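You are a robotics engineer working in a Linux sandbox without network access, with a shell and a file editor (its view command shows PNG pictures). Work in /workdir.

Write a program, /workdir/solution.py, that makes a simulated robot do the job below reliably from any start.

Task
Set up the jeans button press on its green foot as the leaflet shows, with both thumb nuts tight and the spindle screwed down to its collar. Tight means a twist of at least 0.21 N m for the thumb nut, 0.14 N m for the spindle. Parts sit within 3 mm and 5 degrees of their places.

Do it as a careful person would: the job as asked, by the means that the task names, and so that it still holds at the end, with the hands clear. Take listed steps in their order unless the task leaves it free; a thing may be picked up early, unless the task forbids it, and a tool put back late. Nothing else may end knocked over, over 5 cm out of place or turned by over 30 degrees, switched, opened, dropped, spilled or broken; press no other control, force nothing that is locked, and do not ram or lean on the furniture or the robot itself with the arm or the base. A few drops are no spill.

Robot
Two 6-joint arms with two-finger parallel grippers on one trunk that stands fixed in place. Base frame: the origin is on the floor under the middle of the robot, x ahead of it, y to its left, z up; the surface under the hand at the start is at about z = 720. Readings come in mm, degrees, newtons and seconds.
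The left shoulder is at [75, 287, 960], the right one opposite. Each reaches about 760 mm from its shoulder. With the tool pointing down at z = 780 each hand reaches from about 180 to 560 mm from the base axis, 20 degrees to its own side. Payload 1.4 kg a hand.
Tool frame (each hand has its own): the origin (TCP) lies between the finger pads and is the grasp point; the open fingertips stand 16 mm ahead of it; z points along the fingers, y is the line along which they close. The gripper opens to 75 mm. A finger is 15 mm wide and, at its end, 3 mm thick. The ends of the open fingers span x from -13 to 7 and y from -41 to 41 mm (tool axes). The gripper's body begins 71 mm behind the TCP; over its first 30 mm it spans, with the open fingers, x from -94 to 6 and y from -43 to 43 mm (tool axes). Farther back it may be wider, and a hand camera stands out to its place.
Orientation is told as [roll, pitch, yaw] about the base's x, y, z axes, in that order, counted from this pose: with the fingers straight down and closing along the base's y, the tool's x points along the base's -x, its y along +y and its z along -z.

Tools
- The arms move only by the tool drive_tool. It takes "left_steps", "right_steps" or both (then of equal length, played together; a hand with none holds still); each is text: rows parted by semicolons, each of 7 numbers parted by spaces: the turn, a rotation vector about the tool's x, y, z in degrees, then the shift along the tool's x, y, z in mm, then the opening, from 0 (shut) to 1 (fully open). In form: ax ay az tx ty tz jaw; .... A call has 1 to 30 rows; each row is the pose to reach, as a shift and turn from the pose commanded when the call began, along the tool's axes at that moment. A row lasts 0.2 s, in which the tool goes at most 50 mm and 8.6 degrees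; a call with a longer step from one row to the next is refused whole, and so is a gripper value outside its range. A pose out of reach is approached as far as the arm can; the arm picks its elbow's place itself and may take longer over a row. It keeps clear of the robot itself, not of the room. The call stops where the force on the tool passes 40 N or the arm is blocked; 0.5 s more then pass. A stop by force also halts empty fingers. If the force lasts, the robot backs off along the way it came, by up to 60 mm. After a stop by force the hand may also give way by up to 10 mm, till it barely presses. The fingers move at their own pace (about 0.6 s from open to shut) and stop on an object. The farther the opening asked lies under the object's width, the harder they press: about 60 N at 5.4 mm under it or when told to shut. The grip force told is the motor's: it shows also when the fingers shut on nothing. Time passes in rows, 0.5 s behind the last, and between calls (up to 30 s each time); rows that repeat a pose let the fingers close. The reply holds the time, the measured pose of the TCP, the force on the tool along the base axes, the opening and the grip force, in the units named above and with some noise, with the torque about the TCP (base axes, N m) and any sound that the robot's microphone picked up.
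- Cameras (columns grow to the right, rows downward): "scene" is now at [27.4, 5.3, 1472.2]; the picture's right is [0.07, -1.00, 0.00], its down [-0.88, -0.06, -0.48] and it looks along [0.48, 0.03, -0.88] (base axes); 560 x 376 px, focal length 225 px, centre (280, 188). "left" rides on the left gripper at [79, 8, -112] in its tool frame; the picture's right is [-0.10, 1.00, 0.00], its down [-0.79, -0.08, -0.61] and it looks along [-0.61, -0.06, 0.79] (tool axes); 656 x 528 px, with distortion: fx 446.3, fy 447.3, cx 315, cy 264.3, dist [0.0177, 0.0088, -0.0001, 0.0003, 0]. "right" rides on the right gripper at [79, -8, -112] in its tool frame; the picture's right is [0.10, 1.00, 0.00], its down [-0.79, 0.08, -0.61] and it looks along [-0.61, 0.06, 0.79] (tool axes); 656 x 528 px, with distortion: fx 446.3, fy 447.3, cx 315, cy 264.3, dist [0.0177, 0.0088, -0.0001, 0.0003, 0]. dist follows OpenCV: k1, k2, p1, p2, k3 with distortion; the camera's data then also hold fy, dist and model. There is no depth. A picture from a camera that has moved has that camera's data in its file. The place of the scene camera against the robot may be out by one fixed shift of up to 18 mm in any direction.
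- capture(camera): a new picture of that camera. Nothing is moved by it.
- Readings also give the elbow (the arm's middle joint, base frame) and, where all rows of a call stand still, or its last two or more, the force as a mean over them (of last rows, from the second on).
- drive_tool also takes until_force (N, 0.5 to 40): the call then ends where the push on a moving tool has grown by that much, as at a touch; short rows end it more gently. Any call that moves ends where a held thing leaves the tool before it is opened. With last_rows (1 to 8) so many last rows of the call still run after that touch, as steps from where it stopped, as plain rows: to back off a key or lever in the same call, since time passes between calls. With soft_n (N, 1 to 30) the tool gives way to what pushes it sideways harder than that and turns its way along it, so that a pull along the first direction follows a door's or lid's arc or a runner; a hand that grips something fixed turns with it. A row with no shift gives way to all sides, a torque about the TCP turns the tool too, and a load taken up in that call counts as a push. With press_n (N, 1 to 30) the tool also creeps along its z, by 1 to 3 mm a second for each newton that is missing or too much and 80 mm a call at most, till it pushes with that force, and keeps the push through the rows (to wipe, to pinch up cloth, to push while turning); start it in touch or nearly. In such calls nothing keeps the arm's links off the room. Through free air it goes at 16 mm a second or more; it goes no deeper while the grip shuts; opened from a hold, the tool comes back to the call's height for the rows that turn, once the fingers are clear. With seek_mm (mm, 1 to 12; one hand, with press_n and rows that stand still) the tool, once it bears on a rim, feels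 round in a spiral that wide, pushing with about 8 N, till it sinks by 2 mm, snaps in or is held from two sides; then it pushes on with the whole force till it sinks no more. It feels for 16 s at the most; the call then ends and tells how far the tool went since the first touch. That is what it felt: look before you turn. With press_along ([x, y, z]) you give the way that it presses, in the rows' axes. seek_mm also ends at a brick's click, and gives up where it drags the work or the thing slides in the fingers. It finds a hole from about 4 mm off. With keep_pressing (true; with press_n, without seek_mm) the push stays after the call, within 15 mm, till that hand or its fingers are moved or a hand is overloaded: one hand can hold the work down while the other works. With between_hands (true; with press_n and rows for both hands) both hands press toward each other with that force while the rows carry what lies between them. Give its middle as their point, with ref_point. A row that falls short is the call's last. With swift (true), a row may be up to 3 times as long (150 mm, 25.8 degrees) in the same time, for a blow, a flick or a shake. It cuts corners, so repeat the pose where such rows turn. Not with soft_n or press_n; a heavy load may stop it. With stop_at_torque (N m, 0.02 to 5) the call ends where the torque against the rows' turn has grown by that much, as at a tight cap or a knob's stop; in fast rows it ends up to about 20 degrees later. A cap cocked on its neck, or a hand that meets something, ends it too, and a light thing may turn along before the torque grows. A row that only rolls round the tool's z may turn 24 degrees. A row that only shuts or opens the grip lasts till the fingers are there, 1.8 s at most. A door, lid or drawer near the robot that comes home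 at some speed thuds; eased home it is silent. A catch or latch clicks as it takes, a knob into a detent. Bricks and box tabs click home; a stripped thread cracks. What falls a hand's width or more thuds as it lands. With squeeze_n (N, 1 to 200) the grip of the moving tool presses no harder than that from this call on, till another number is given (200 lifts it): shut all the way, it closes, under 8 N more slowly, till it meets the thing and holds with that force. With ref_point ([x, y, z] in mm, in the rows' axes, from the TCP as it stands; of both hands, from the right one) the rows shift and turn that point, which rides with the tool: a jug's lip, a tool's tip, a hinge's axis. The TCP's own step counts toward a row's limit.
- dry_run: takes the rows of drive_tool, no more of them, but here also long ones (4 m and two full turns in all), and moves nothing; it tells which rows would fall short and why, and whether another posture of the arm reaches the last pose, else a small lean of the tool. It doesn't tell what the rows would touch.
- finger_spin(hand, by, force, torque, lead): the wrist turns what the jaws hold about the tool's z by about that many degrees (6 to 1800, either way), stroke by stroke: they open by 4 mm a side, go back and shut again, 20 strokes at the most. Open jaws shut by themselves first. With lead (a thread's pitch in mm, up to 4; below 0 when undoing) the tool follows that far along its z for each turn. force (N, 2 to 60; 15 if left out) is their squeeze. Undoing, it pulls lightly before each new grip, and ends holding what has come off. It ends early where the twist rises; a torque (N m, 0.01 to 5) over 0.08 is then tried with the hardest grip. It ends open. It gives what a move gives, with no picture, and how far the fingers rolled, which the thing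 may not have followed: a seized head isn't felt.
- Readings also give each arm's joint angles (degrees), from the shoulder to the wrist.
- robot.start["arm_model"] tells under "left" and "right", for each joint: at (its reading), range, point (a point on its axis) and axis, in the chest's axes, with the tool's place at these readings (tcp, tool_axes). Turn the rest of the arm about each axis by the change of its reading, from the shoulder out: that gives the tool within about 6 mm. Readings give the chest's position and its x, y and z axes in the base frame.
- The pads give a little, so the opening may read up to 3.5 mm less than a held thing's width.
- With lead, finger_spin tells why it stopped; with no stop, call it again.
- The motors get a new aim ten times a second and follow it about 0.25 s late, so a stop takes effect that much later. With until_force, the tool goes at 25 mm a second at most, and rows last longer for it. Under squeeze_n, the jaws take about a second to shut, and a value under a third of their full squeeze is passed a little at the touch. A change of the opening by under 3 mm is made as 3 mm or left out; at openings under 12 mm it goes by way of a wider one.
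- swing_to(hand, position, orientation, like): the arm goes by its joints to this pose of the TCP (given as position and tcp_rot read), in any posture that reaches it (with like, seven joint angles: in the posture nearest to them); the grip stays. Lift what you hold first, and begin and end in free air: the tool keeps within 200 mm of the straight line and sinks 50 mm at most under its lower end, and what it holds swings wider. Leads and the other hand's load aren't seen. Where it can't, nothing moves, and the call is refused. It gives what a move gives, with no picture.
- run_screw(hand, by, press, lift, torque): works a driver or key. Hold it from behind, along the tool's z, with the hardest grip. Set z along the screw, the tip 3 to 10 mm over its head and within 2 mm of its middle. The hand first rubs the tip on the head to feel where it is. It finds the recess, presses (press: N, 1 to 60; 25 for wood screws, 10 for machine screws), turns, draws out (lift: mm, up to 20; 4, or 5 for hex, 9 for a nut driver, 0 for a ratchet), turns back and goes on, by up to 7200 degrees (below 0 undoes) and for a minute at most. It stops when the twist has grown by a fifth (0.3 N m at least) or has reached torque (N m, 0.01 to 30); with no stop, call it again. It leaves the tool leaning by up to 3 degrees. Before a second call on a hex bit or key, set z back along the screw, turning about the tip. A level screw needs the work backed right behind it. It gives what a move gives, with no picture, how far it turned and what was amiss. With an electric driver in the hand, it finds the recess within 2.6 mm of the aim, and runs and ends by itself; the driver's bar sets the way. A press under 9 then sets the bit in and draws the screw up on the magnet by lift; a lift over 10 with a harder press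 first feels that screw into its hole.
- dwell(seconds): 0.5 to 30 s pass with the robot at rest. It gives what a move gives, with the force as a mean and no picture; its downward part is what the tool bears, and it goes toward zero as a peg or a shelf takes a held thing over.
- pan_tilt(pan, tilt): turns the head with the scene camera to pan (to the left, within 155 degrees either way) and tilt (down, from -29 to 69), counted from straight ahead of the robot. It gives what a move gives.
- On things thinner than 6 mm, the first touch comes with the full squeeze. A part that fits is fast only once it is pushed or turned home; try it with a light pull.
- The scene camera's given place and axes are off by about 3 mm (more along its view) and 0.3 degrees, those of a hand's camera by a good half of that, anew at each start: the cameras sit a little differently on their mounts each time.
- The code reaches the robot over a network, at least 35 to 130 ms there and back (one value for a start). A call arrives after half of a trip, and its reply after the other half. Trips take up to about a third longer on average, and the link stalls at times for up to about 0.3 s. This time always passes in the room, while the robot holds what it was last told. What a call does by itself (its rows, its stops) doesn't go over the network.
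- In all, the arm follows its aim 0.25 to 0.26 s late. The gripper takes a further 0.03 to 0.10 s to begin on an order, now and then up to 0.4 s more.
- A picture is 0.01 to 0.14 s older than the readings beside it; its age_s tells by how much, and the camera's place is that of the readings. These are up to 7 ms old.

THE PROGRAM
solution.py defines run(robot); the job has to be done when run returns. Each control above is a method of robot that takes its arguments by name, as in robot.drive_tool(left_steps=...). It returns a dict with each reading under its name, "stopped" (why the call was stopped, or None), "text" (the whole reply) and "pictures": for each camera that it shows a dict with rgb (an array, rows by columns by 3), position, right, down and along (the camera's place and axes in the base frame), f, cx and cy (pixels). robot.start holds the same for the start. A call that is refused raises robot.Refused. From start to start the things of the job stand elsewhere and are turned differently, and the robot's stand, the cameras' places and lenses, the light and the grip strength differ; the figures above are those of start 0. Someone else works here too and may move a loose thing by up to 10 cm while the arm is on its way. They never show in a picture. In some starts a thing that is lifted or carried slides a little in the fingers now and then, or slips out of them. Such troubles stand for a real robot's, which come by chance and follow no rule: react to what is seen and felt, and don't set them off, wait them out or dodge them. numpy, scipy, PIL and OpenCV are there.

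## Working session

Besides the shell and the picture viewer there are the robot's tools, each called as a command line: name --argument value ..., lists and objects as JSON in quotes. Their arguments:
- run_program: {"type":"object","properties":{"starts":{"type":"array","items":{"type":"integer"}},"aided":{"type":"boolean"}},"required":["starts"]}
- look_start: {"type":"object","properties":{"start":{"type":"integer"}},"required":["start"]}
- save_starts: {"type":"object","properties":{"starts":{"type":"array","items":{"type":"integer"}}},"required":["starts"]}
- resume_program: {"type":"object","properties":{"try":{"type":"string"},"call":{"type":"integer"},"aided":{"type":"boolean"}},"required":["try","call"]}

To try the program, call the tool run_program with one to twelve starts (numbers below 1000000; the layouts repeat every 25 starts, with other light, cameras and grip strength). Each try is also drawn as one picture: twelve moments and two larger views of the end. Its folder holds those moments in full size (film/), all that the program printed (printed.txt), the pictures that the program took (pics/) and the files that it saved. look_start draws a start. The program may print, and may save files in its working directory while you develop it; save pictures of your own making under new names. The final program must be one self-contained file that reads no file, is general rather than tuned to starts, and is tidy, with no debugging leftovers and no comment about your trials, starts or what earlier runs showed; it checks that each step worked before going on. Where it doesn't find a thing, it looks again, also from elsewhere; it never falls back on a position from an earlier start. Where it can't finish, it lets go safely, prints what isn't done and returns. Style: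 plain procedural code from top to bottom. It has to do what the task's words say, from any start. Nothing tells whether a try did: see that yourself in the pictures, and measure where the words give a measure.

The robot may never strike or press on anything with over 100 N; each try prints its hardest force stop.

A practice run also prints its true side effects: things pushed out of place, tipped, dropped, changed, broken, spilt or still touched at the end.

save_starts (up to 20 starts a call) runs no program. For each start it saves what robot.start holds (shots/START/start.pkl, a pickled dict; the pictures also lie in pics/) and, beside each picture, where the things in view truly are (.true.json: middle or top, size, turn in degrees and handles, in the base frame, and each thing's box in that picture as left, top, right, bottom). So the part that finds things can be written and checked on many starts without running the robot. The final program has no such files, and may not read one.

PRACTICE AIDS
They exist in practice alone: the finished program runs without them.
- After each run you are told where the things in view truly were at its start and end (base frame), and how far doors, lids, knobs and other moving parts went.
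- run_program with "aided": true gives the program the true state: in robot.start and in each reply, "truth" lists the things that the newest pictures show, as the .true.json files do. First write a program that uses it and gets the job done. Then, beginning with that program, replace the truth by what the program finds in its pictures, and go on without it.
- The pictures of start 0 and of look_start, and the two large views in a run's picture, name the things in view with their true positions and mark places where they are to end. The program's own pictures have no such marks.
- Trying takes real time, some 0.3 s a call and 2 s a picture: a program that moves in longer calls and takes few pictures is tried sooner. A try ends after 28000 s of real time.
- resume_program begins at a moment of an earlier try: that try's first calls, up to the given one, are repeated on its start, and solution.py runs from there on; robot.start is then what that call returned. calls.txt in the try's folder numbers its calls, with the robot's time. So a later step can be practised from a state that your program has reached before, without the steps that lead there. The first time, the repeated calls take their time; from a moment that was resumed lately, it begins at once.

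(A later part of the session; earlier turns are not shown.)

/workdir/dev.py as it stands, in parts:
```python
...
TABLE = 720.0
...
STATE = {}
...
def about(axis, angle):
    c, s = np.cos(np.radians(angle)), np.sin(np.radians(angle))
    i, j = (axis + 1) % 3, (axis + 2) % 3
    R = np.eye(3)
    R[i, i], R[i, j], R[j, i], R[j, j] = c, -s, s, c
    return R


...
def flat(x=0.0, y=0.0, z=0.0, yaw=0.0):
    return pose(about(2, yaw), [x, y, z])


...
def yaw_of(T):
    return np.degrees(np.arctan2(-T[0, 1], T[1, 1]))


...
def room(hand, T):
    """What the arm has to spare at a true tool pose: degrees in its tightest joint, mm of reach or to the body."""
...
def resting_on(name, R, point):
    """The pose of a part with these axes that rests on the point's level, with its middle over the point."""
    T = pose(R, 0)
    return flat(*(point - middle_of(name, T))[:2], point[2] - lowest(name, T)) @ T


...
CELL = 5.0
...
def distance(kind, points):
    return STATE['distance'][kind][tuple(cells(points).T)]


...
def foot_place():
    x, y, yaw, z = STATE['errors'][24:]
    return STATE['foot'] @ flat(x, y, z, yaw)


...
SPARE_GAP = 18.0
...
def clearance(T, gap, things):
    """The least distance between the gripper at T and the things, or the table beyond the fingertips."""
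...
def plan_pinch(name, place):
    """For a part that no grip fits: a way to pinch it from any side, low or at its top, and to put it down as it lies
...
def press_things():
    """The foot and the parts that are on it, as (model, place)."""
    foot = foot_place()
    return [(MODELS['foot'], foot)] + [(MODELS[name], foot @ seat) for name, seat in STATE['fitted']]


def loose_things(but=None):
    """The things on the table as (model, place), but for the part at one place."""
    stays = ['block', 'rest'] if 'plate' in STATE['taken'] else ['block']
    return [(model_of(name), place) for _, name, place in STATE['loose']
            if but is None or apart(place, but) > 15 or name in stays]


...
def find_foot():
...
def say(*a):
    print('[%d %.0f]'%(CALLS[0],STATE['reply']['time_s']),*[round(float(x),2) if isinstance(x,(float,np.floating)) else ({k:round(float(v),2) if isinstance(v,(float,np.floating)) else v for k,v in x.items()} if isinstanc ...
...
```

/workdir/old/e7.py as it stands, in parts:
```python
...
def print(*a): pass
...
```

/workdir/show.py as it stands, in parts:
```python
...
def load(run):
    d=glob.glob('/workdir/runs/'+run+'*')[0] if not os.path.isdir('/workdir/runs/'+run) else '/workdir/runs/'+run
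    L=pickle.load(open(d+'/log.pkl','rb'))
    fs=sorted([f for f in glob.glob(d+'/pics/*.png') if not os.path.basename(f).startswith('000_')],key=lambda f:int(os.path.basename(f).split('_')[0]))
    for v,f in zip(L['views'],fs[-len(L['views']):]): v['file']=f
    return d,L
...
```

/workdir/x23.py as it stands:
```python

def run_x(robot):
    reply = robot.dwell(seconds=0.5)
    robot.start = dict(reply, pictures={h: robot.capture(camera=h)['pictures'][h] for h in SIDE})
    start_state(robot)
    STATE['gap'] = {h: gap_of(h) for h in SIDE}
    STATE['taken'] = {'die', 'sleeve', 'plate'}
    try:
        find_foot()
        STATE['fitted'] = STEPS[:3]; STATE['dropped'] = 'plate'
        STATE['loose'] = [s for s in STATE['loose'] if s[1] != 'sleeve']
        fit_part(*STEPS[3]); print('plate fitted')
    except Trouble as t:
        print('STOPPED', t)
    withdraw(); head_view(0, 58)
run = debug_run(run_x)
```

```bash
cd /workdir; grep -v "foot " runs/061_start319/debug.txt | cut -c1-220 | head -30; cat show.py; cat t_mc.py
```

```text
[46 358] survey bridge 0.96 [425. 382.] block 0.92 [405. -90.] rest 0.92 [633. 264.] nut 0.92 [ 529. -132.] nut 0.92 [563.  56.]
[47 358] survey bridge 0.96 [425. 382.] block 0.92 [405. -90.] nut 0.92 [ 529. -132.] rest 0.92 [633. 264.] nut 0.92 [563.  56.]
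[51 364]   any plate [632.8 264.2 742. ] [(np.float64(1.29), 177, 1), (np.float64(1.27), 6, -2), (np.float64(1.26), 7, 13), (np.float64(1.24), 177, -2)]
[54 372]   any plate [682.5 260.3 728.9] [(np.float64(1.6), 179, -2), (np.float64(1.6), 179, -2), (np.float64(1.47), 176, 6), (np.float64(1.47), 5, -2)]
[54 372]   best 3.17 [690.2 261.1 726. ] lean 179.4 low 718.37 TRUE [([688.0, 276.0, 733.0], -83.0, 180), ([632.0, 272.0, 731.0], -89.0, 0)]
[54 372] TROUBLE plate no hand can take it to its place [([688.0, 276.0, 733.0], -83.0, 180), ([632.0, 272.0, 731.0], -89.0, 0)]
[56 382] survey bridge 0.96 [425. 381.] rest 0.93 [628. 264.] nut 0.92 [ 529. -132.] block 0.92 [405. -90.] nut 0.92 [563.  56.]
[60 388]   any plate [627.8 263.8 742. ] [(np.float64(1.33), 178, -2), (np.float64(1.31), 177, 0), (np.float64(1.3), 169, 3), (np.float64(1.27), 177, 3)]
[63 397]   any plate [685.3 259.6 726.3] [(np.float64(1.48), 179, -2), (np.float64(1.48), 179, -2), (np.float64(1.35), 174, 6), (np.float64(1.33), 55, -3)]
[63 397]   best 3.05 [689.2 261.9 725.8] lean 179.12 low 717.92 TRUE [([688.0, 276.0, 733.0], -83.0, 180), ([632.0, 272.0, 731.0], -89.0, 0)]
[63 397] TROUBLE plate no hand can take it to its place [([688.0, 276.0, 733.0], -83.0, 180), ([632.0, 272.0, 731.0], -89.0, 0)]
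[65 407] survey bridge 0.96 [425. 382.] nut 0.93 [ 529. -132.] rest 0.93 [628. 263.] block 0.92 [405. -90.] nut 0.92 [563.  56.]
[69 413]   any plate [627.7 263.5 742. ] [(np.float64(1.37), 179, -2), (np.float64(1.34), 178, -2), (np.float64(1.31), 168, 3), (np.float64(1.31), 178, 4)]
[72 422]   any plate [688.7 259.2 725.3] [(np.float64(1.51), 179, -2), (np.float64(1.51), 179, -2), (np.float64(1.37), 174, 6), (np.float64(1.36), 176, 8)]
[72 422]   best 3.07 [689.3 261.8 725.8] lean 179.08 low 717.98 TRUE [([688.0, 276.0, 733.0], -83.0, 180), ([632.0, 272.0, 731.0], -89.0, 0)]
[72 422] TROUBLE plate no hand can take it to its place [([688.0, 276.0, 733.0], -83.0, 180), ([632.0, 272.0, 731.0], -89.0, 0)]
[74 432] survey bridge 0.96 [425. 381.] rest 0.93 [628. 264.] block 0.92 [405. -90.] nut 0.92 [ 529. -132.] nut 0.92 [563.  56.]
[78 438]   any plate [627.7 263.8 742. ] [(np.float64(1.35), 179, -2), (np.float64(1.32), 178, -1), (np.float64(1.3), 178, 1), (np.float64(1.26), 178, 4)]
[81 447]   any plate [688.  259.4 725.8] [(np.float64(1.51), 179, -2), (np.float64(1.51), 179, -2), (np.float64(1.37), 174, 6), (np.float64(1.36), 7, -3)]
[81 447]   best 3.07 [689.4 262.  725.6] lean 179.08 low 717.72 TRUE [([688.0, 276.0, 733.0], -83.0, 180), ([632.0, 272.0, 731.0], -89.0, 0)]
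[81 447] TROUBLE plate no hand can take it to its place [([688.0, 276.0, 733.0], -83.0, 180), ([632.0, 272.0, 731.0], -89.0, 0)]
[83 457] survey bridge 0.96 [425. 382.] nut 0.93 [ 529. -132.] rest 0.92 [628. 264.] block 0.92 [405. -90.] nut 0.92 [563.  56.]
[87 463]   any plate [628.  263.6 742. ] [(np.float64(1.37), 178, -2), (np.float64(1.35), 180, -2), (np.float64(1.33), 178, 1), (np.float64(1.24), 5, -1)]
[90 473]   any plate [686.3 259.4 725.9] [(np.float64(1.46), 179, -2), (np.float64(1.46), 179, -2), (np.float64(1.39), 175, 6), (np.float64(1.37), 6, -2)]
[90 473]   best 3.05 [689.4 262.  726.1] lean 179.09 low 718.29 TRUE [([688.0, 276.0, 733.0], -83.0, 180), ([632.0, 272.0, 731.0], -89.0, 0)]
[90 473] TROUBLE plate no hand can take it to its place [([688.0, 276.0, 733.0], -83.0, 180), ([632.0, 272.0, 731.0], -89.0, 0)]
[92 483] survey bridge 0.96 [425. 381.] rest 0.93 [628. 264.] nut 0.92 [ 529. -132.] block 0.92 [405. -90.] nut 0.92 [563.  56.]
[96 489]   any plate [627.8 263.6 742. ] [(np.float64(1.35), 178, -3), (np.float64(1.34), 178, -5), (np.float64(1.32), 168, 5), (np.float64(1.29), 177, 1)]
[99 498]   any plate [686.6 259.3 725.7] [(np.float64(1.48), 179, -2), (np.float64(1.48), 179, -2), (np.float64(1.37), 175, 6), (np.float64(1.32), 6, -3)]
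[99 498]   best 3.04 [689.2 262.2 726.1] lean 179.01 low 718.23 TRUE [([688.0, 276.0, 733.0], -83.0, 180), ([632.0, 272.0, 731.0], -89.0, 0)]
from dev import *
import sys,glob,os
def load(run):
    d=glob.glob('/workdir/runs/'+run+'*')[0] if not os.path.isdir('/workdir/runs/'+run) else '/workdir/runs/'+run
    L=pickle.load(open(d+'/log.pkl','rb'))
    fs=sorted([f for f in glob.glob(d+'/pics/*.png') if not os.path.basename(f).startswith('000_')],key=lambda f:int(os.path.basename(f).split('_')[0]))
    for v,f in zip(L['views'],fs[-len(L['views']):]): v['file']=f
    return d,L
def get(d,v):
    f=v['file']
    V=prepare(dict(v['raw'],rgb=cv2.imread(f)[:,:,::-1])); V['camera']=v['camera']; V['tool']=v['tool']; V['drawn']=v['drawn']
    V['hidden']=np.unpackbits(np.frombuffer(zlib.decompress(v['hidden']),np.uint8) if isinstance(v['hidden'],bytes) else v['hidden'])[:V['hidden'].size].reshape(V['hidden'].shape); return V
if __name__=='__main__':
    d,L=load(sys.argv[1]); ims=[]
    for c in sys.argv[2:]:
        v=min(L['views'],key=lambda v:abs(v['call']-int(c))); im=drawn(get(d,v))
        im=im[110:528,70:590].copy() if v['hand']!='scene' else cv2.resize(im[::-1,::-1],(520,418))
        cv2.putText(im,str(v['call']),(5,20),0,0.7,(0,0,255),2); ims.append(im)
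    n=3 if len(ims)>4 or len(ims)==3 else 2
    while len(ims)%n: ims.append(ims[0]*0)
    cv2.imwrite('/workdir/v/a.png',np.vstack([np.hstack(ims[i:i+n]) for i in range(0,len(ims),n)]))
"""Monte Carlo of the planner on dropped parts: python3 t_mc.py PARITY N"""
from dev import *
import dev,time,sys,glob,re,collections
dev.say=lambda *a:None
rng=np.random.default_rng(int(sys.argv[1])); N=int(sys.argv[2])
only=sys.argv[3].split(',') if len(sys.argv)>3 else None
dirs=sorted(glob.glob('runs/049_start*')+glob.glob('runs/050_start*')+['runs/054_start224'])[int(sys.argv[1])%2::2]
REST={'die':(90,90,180,0),'sleeve':(0,90),'plate':(60,90,180),'bridge':(0,90,180),'nut':(0,180,90),'spindle':(107,77,180)}
import os; OLD=open("mc0.txt").read()+open("mc1.txt").read()
count=collections.Counter(); fails=collections.Counter()
def settle(name,T):
    lean=lean_of(T); target=min(PARTS[name]['leans'],key=lambda l:abs(l-lean))
    z=T[:3,2]; ax=np.cross([0,0,1],z); n=np.linalg.norm(ax)
    R=turn(ax/n*(target-lean))@T[:3,:3] if n>1e-6 else T[:3,:3]
    return resting_on(name,R,np.r_[middle_of(name,T)[:2],TABLE])
for d in dirs:
    L=pickle.load(open(d+'/log.pkl','rb')); text=open(d+'/debug.txt').read()
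    starts=[None]+[int(c) for c in re.findall(r'\[(\d+) \d+\] FITTED',text)]
    starts[0]=int(re.search(r'\[(\d+) \d+\] errors',text).group(1))
    for k,(name,seat) in enumerate(STEPS):
        if k>=len(starts) or (only and name not in only): continue
        STATE.clear(); STATE.update(pickle.loads(L['snaps'][starts[k]+2])); STATE['distance']=L['state']['distance']; STATE['clouds']={}
        wanted,inside=holder(name); own=[s for s in STATE['loose'] if s[1]==wanted]
        if not own: continue
        home=(own[0][2]@inside)[:3,3]
        if wanted==name: STATE['loose'].remove(own[0]) if False else STATE.update(loose=[s for s in STATE['loose'] if s is not own[0]])
        STATE['taken'].add(name); STATE['tried']=dict(take=[],turn=[])
        for n in range(N):
            for _ in range(50):
                f=rng.choice([0,rng.uniform()]); p=home+(foot_place()[:3,3]-home)*f+np.r_[rng.normal(0,55,2),0]; p[2]=TABLE
                lean=rng.choice(REST[name]); P=resting_on(name,about(2,rng.uniform(0,360))@about(0,lean),p)
                pts=apply(P,np.vstack([rim_at(q,z) for q in MODELS[name] for z in q['z']]))
                if distance_to(pts,press_things()+loose_things()).min()>0 and distance('edge',pts).min()>3 and distance('thing',pts).min()>0: break
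            else: continue
            if os.environ.get('REDO') and str(middle_of(name,P)[:2].round()) not in OLD: continue
            first=P; why='loops'; near=distance_to(pts,press_things()+loose_things()).min()
            for rnd in range(5):
                try: plan,_=choose(name,seat,[P])
                except Trouble: why='none%d'%rnd; break
                if 'down' not in plan: why=None; break
                T=grip_pose(plan['how'],P,plan['yaw'],plan['tilt']); P=settle(name,plan['down']@inv(T)@P)
            count[name,lean]+=1
            if why:
                fails[name,lean]+=1; m=middle_of(name,first)
                print(d[-3:],name,lean,why,m[:2].round(),'reach',round(min(np.hypot(*(m-arm_base(h))[:2]) for h in SIDE)),'near',round(near),flush=True)
for k in sorted(count): print('SUM',k[0],k[1],fails[k],count[k])
```

```bash
cd /workdir; cat src/d_survey.py | sed -n 40,90p; cat > t_319.py <<'E'
from show import *
import dev
dev.say=lambda *a:None
d,L=load('061_start319'); STATE.clear(); STATE.update(L['state']); STATE['clouds']={}; STATE['tried']=dict(take=[],turn=[])
P=resting_on('plate',about(2,-83)@about(0,180),np.array([689.3,262,TABLE]))
print([ (n,T[:2,3].round()) for _,n,T in STATE['loose']])
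for y in (200,262,330):
    pts=np.array([(x,y,TABLE) for x in range(640,780,10)],float)
    print(y,'thing',distance('thing',pts).round(),'\n   tall',distance('tall',pts).round())
calls=[]
orig=dev.plan_relay
def spy(place,ways,goals):
    calls.append(ways); return orig(place,ways,goals)
dev.plan_relay=spy
STATE['nearer']=4
print(dev.plan_pinch('plate',P)); ways=calls[-1]; print(len(ways))
things=press_things()+loose_things(but=P)
rows=[]
for w in ways:
    T=P@w['how']['pinch']
    if w['hand']=='left':
        rows.append((round(min(room('left',T),room('left',flat(z=37)@T)),1),round(clearance(T,w['how']['width']+SPARE_GAP,things),1),w['tilt'],round(yaw_of(T)),round(w['how']['width']),round(w['how']['tip'])))
print(sorted([r for r in rows if r[0]>-5],key=lambda r:-r[1])[:20])
E
python3 t_319.py
```

```text
        if sight[0] > 0.55 and all(apart(sight[2], better[2]) > 24 for better in kept):
            kept.append(sight)
    return kept


CELL = 5.0
MAP_CORNER, MAP_SIZE = np.array([0.0, -900.0]), (200, 360)


def cells(points):
    return np.clip(np.round((points[..., :2] - MAP_CORNER) / CELL).astype(int), 0, np.array(MAP_SIZE) - 1)


def ground_map(view, mask):
    """A mask of the picture, without its narrow parts, as a map of the table's plane."""
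    ground = np.c_[np.indices(MAP_SIZE).reshape(2, -1).T * CELL + MAP_CORNER, np.full(np.prod(MAP_SIZE), TABLE)]
    wide = cv2.morphologyEx(mask.astype(np.uint8), cv2.MORPH_OPEN, np.ones((9, 9), np.uint8))
    return sample(wide, project(view, apply(inv(view['camera']), ground)).reshape(*MAP_SIZE, 2))


def cut_off(free, place, length):
    """The patches of a map, from some length on, that can't be reached from a place over free cells."""
    labels = cv2.connectedComponents(free, connectivity=4)[1]
    _, labels, stats, _ = cv2.connectedComponentsWithStats(np.uint8(labels != labels[tuple(cells(place[:2, 3]))]))
    return (stats[:, 2:4].max(1) * CELL > length)[labels] & (labels > 0)


def map_surroundings(view, kit):
    """Maps the distances to what is no part of the kit: to any thing, to tall things, to the bare table's end."""
    grey, foot = view['rgb'].mean(2), kit[0][1]
    own = np.max([grown(silhouette(view, model, place), 5) for model, place in kit], axis=0) > 0
    marks = cv2.morphologyEx(grey, cv2.MORPH_BLACKHAT, np.ones((5, 5), np.uint8))
    plain = (np.ptp(view['rgb'], axis=2) < 22) & (marks < 7)
    even = cv2.morphologyEx(grey, cv2.MORPH_GRADIENT, np.ones((3, 3), np.uint8)) < 12
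    free = ground_map(view, own | plain & (grey > 105))
    near = [place[:2, 3] for _, place in kit] + [(x, y) for x in (0, 300) for y in (-400, 400)]
    cv2.fillConvexPoly(free, cv2.convexHull(cells(np.array(near))[:, ::-1].astype(np.int32)), 1)
    masks = dict(thing=cut_off(free, foot, 0), tall=cut_off(free, foot, 300),
                 edge=cut_off(ground_map(view, own | plain & even & (grey > 145)), foot, 100))
    STATE['distance'] = {kind: cv2.distanceTransform((~mask).astype(np.uint8), cv2.DIST_L2, 5) * CELL
                         for kind, mask in masks.items()}


def distance(kind, points):
    return STATE['distance'][kind][tuple(cells(points).T)]
[('bridge', array([425., 382.])), ('nut', array([ 529., -132.])), ('block', array([405., -90.])), ('rest', array([628., 263.])), ('nut', array([563.,  56.]))]
200 thing [50. 40. 30. 20. 10.  0.  0.  0.  0.  0.  0.  0.  0.  0.] 
   tall [50. 40. 30. 20. 10.  0.  0.  0.  0.  0.  0.  0.  0.  0.]
262 thing [56. 46. 36. 26. 16.  7.  0.  0.  0.  0.  0.  0.  0.  0.] 
   tall [56. 46. 36. 26. 16.  7.  0.  0.  0.  0.  0.  0.  0.  0.]
330 thing [51. 41. 31. 21. 11.  5.  0. 10. 20. 30. 40. 50. 44. 42.] 
   tall [51. 41. 31. 21. 11.  5.  0. 10. 20. 30. 40. 50. 44. 42.]
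None
696
[(np.float64(3.9), np.float32(-8.0), 35, -18, 18, 17), (np.float64(7.6), np.float32(-8.0), 35, -3, 18, 17), (np.float64(3.9), np.float32(-8.0), 35, 12, 18, 17), (np.float64(10.5), np.float32(-8.0), 40, -33, 18, 17), (np.float64(23.1), np.float32(-8.0), 40, -18, 18, 17), (np.float64(27.2), np.float32(-8.0), 40, -3, 18, 17), (np.float64(23.1), np.float32(-8.0), 40, 12, 18, 17), (np.float64(10.5), np.float32(-8.0), 40, 27, 18, 17), (np.float64(2.8), np.float32(-8.0), 45, -48, 18, 17), (np.float64(26.7), np.float32(-8.0), 45, -33, 18, 17), (np.float64(37.9), np.float32(-8.0), 45, -18, 18, 17), (np.float64(40.6), np.float32(-8.0), 45, -3, 18, 17), (np.float64(37.9), np.float32(-8.0), 45, 12, 18, 17), (np.float64(26.7), np.float32(-8.0), 45, 27, 18, 17), (np.float64(2.8), np.float32(-8.0), 45, 42, 18, 17), (np.float64(15.6), np.float32(-8.0), 50, -48, 18, 17), (np.float64(38.5), np.float32(-8.0), 50, -33, 18, 17), (np.float64(44.8), np.float32(-8.0), 50, -18, 18, 17), (np.float64(45.8), np.float32(-8.0), 50, -3, 18, 17), (np.float64(44.8), np.float32(-8.0), 50, 12, 18, 17)]
```

View /workdir/runs/061_start319/film.png

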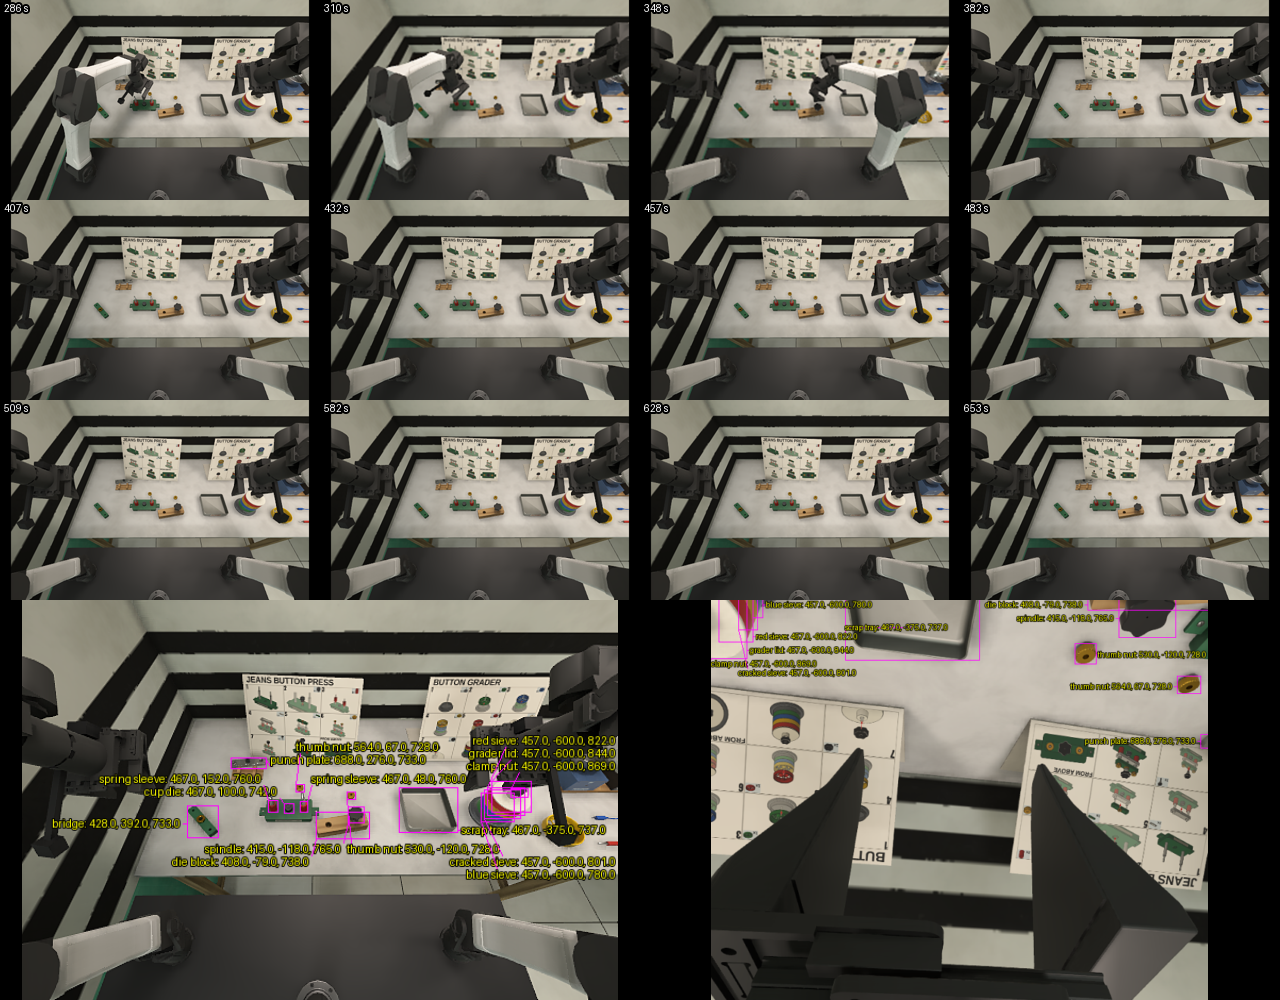

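```bash
cd /workdir; python3 - <<'E'
s=open('x23.py').read()
s=s.replace("""        find_foot()
""","""        find_foot()
        import zlib, base64
        old = pickle.loads(zlib.decompress(base64.b64decode(SAVED[1])))
        shift = np.round((foot_place()[:2, 3] - (old['foot'] @ flat(*old['errors'][24:26]))[:2, 3]) / CELL).astype(int)
        STATE['distance'] = {k: np.roll(m.astype(float), shift, (0, 1)) for k, m in old['distance'].items()}
        say('shift', shift)
""")
open('x23.py','w').write(s)
E
python3 build.py x23.py at=059_start119:60
```

```text
2320 lines
```

resume_program --try "057_start319" --call 214 --aided true

```text
start 319: the program ran to its end; ended at 544 s after 160 calls; force stops 0; side effects: none; picture: runs/062_start319/film.png
truly, at the start (base frame, mm): cup die middle [399.0, -35.0, 756.0], turned -79.0 degrees; punch plate middle [631.0, 272.0, 743.0], turned -89.0 degrees; bridge middle [428.0, 392.0, 733.0], turned -134.0 degrees; spring sleeve middle [369.0, 210.0, 738.0], turned -168.0 degrees; spring sleeve middle [319.0, 349.0, 738.0], turned -88.0 degrees; thumb nut middle [564.0, 67.0, 728.0], turned -119.0 degrees; thumb nut middle [530.0, -120.0, 728.0], turned 167.0 degrees; spindle middle [415.0, -119.0, 765.0], turned -79.0 degrees; die block middle [408.0, -80.0, 738.0], turned -79.0 degrees; plate rest middle [631.0, 272.0, 731.0], turned -89.0 degrees
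truly, at the end (base frame, mm): cup die middle [467.0, 100.0, 742.0], turned -31.0 degrees; punch plate middle [466.0, 100.0, 779.0], turned 90.0 degrees; bridge middle [428.0, 392.0, 733.0], turned -134.0 degrees; thumb nut middle [564.0, 67.0, 728.0], turned -119.0 degrees; thumb nut middle [530.0, -120.0, 728.0], turned 167.0 degrees; spindle middle [415.0, -118.0, 765.0], turned -79.0 degrees; clamp nut middle [457.0, -600.0, 869.0], turned -90.0 degrees; grader lid middle [457.0, -600.0, 844.0], turned -90.0 degrees; scrap tray middle [467.0, -375.0, 737.0], turned -90.0 degrees; red sieve middle [457.0, -600.0, 822.0], turned -90.0 degrees; cracked sieve middle [457.0, -600.0, 801.0], turned -90.0 degrees; blue sieve middle [457.0, -600.0, 780.0], turned -90.0 degrees; die block middle [408.0, -79.0, 738.0], turned -79.0 degrees
plate fitted
```

```bash
cd /workdir; grep -v "foot \|  down\|in hand\|press " runs/062_start319/debug.txt | cut -c1-200 | head -50; grep -n "np.clip(STATE\['gap'\]" src/f_motion.py
```

```text
[46 356] survey bridge 0.96 [425. 382.] block 0.92 [405. -89.] rest 0.92 [633. 265.] nut 0.92 [ 529. -131.] nut 0.92 [563.  56.]
[46 356] shift [0 0]
[47 356] survey bridge 0.96 [425. 382.] block 0.92 [406. -89.] nut 0.92 [ 529. -131.] rest 0.92 [633. 265.] nut 0.92 [563.  56.]
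[51 363]   any plate [632.9 264.9 742. ] [(np.float64(1.42), 6, -1), (np.float64(1.36), 179, -3), (np.float64(1.29), 177, 1), (np.float64(1.22), 9, 22)]
[54 370]   any plate [678.6 255.4 738.8] [(np.float64(1.6), 179, -2), (np.float64(1.6), 180, -2), (np.float64(1.48), 177, 3), (np.float64(1.42), 175, 4)]
[54 370]   best 3.18 [690.2 261.6 725.8] lean 179.5 low 718.3 TRUE [([688.0, 276.0, 733.0], -83.0, 180), ([632.0, 272.0, 731.0], -89.0, 0)]
[54 370] plan {'name': 'plate', 'hand': 'left', 'tilt': 55, 'ease': 0.01, 'yaw': -33.49} [np.float64(18.050719750214284), np.float64(17.593128725658403), 0, 0.0, 0.0, 5.0] PINCH [347.9 246.2 750.8] [ 
[57 378]   near 0.81 [(0.54, 171), (0.8, 250)] [690.8 261.6 733.4] [ 0.   0.6  1.1 -0.3 -0.   0. ]
[60 383]   near 0.9 [(0.63, 126), (0.65, 130)] [690.9 258.  731.3] [-3.7 -0.3  2.1  0.1 -0.5 -0.1]
[65 391]   gripped 17.0 56.4 [-0.3 -0.3  0.4  0.  -0.   0.1]
[73 404]   set down, lowest 718.26 lean 179.19
[78 412] survey rest 0.96 [633. 265.] bridge 0.96 [425. 382.] nut 0.92 [ 530. -131.] block 0.92 [406. -89.] nut 0.92 [563.  56.]
[83 419]   any plate [349.3 239.4 725.6] [(np.float64(1.5), 179, 1), (np.float64(1.49), 180, -1), (np.float64(1.45), 6, -7), (np.float64(1.36), 8, 11)]
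[86 429]   any plate [350.  241.  728.5] [(np.float64(1.33), 179, -4), (np.float64(1.33), 179, -4), (np.float64(1.28), 8, -2), (np.float64(1.25), 169, 10)]
[86 429]   best 2.81 [351.6 240.7 726.2] lean 179.5 low 718.68 TRUE [([348.0, 247.0, 733.0], -123.0, 180), ([632.0, 272.0, 731.0], -89.0, 0)]
[86 429] plan {'name': 'plate', 'hand': 'right', 'tilt': 25, 'ease': 0.33, 'yaw': 54.94} [32, 2, 180, 45, 180, 95.0] 
[91 444]   near 0.81 [(0.42, 135), (0.69, 222)] [348.1 245.  735.4] [ 1.5 -5.4 -0.8 -0.9  0.1  0. ]
[94 448]   near 0.89 [(0.37, 120), (0.7, 201)] [347.3 242.8 737.7] [-2.2  0.6 -2.4  1.8 -0.5  0.2]
[98 454]   gripped 31.8 55.8 [-2.3 -1.1  0.3  0.4 -0.3  0.1]
[110 475]   offered 0.84 140 [-2.7  3.9  1.2  0.1 -0.8 -0.3]
[113 478]   offered 0.94 185 [-0.8 -0.1  0.1  0.1 -0.7 -0. ]
[114 480]   reached [-0.4 -1.5  0.8  0.  -0.4  0.2]
[130 507]    lined [ 1.2  0.5 -1.8  0.   0.   0.1]
[133 511]   sunk to 55 rise 56.31 xy [-0.5 -1.6] lag [-0.  -0.3 -0.4 -1.  -1.  -0.6] T 0.05 F 0.3 gap 31.8 55.9
[138 517]    lined [-1.  -1.7  2.2 -0.1 -0.   0.1]
[142 522]    lined [-0.7 -0.7  0.6 -0.  -0.   0.2]
[144 524]   sunk to 26 rise 27.68 xy [-0.1 -0.2] lag [-0.1 -0.4 -0.5 -1.  -0.3 -0.2] T 0.02 F -0.4 gap 31.8 55.6
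[150 532]   sunk to -1 rise 0.82 xy [ 0.3 -0.1] lag [-0.1 -0.4 -0.2 -1.2 -0.3 -0.3] T 0.02 F -0.6 gap 31.8 56.0
[153 535]   pushed rise 0.66 xy [0.  0.2] lag [-0.1  0.7 -0.7  0.1  0.2  0.3] T -0.03 F 0.7 gap 31.8 56.3
[158 540]   seen plate 0.88 118 [ 0.5  0.4 -0.4  0.2  0.5 -0.1] TRUE [([466.0, 100.0, 779.0], 90.0, 0)]
[158 540] FITTED plate 0
23:    STATE['gap'][hand] = float(np.clip(STATE['gap'][hand] if gap is None else gap, 0, FULL_GAP))
```

```bash
cd /workdir; cat > x24.py <<'E'

STEPS = STEPS[:1]
E
python3 build.py x24.py
```

```text
2299 lines
```

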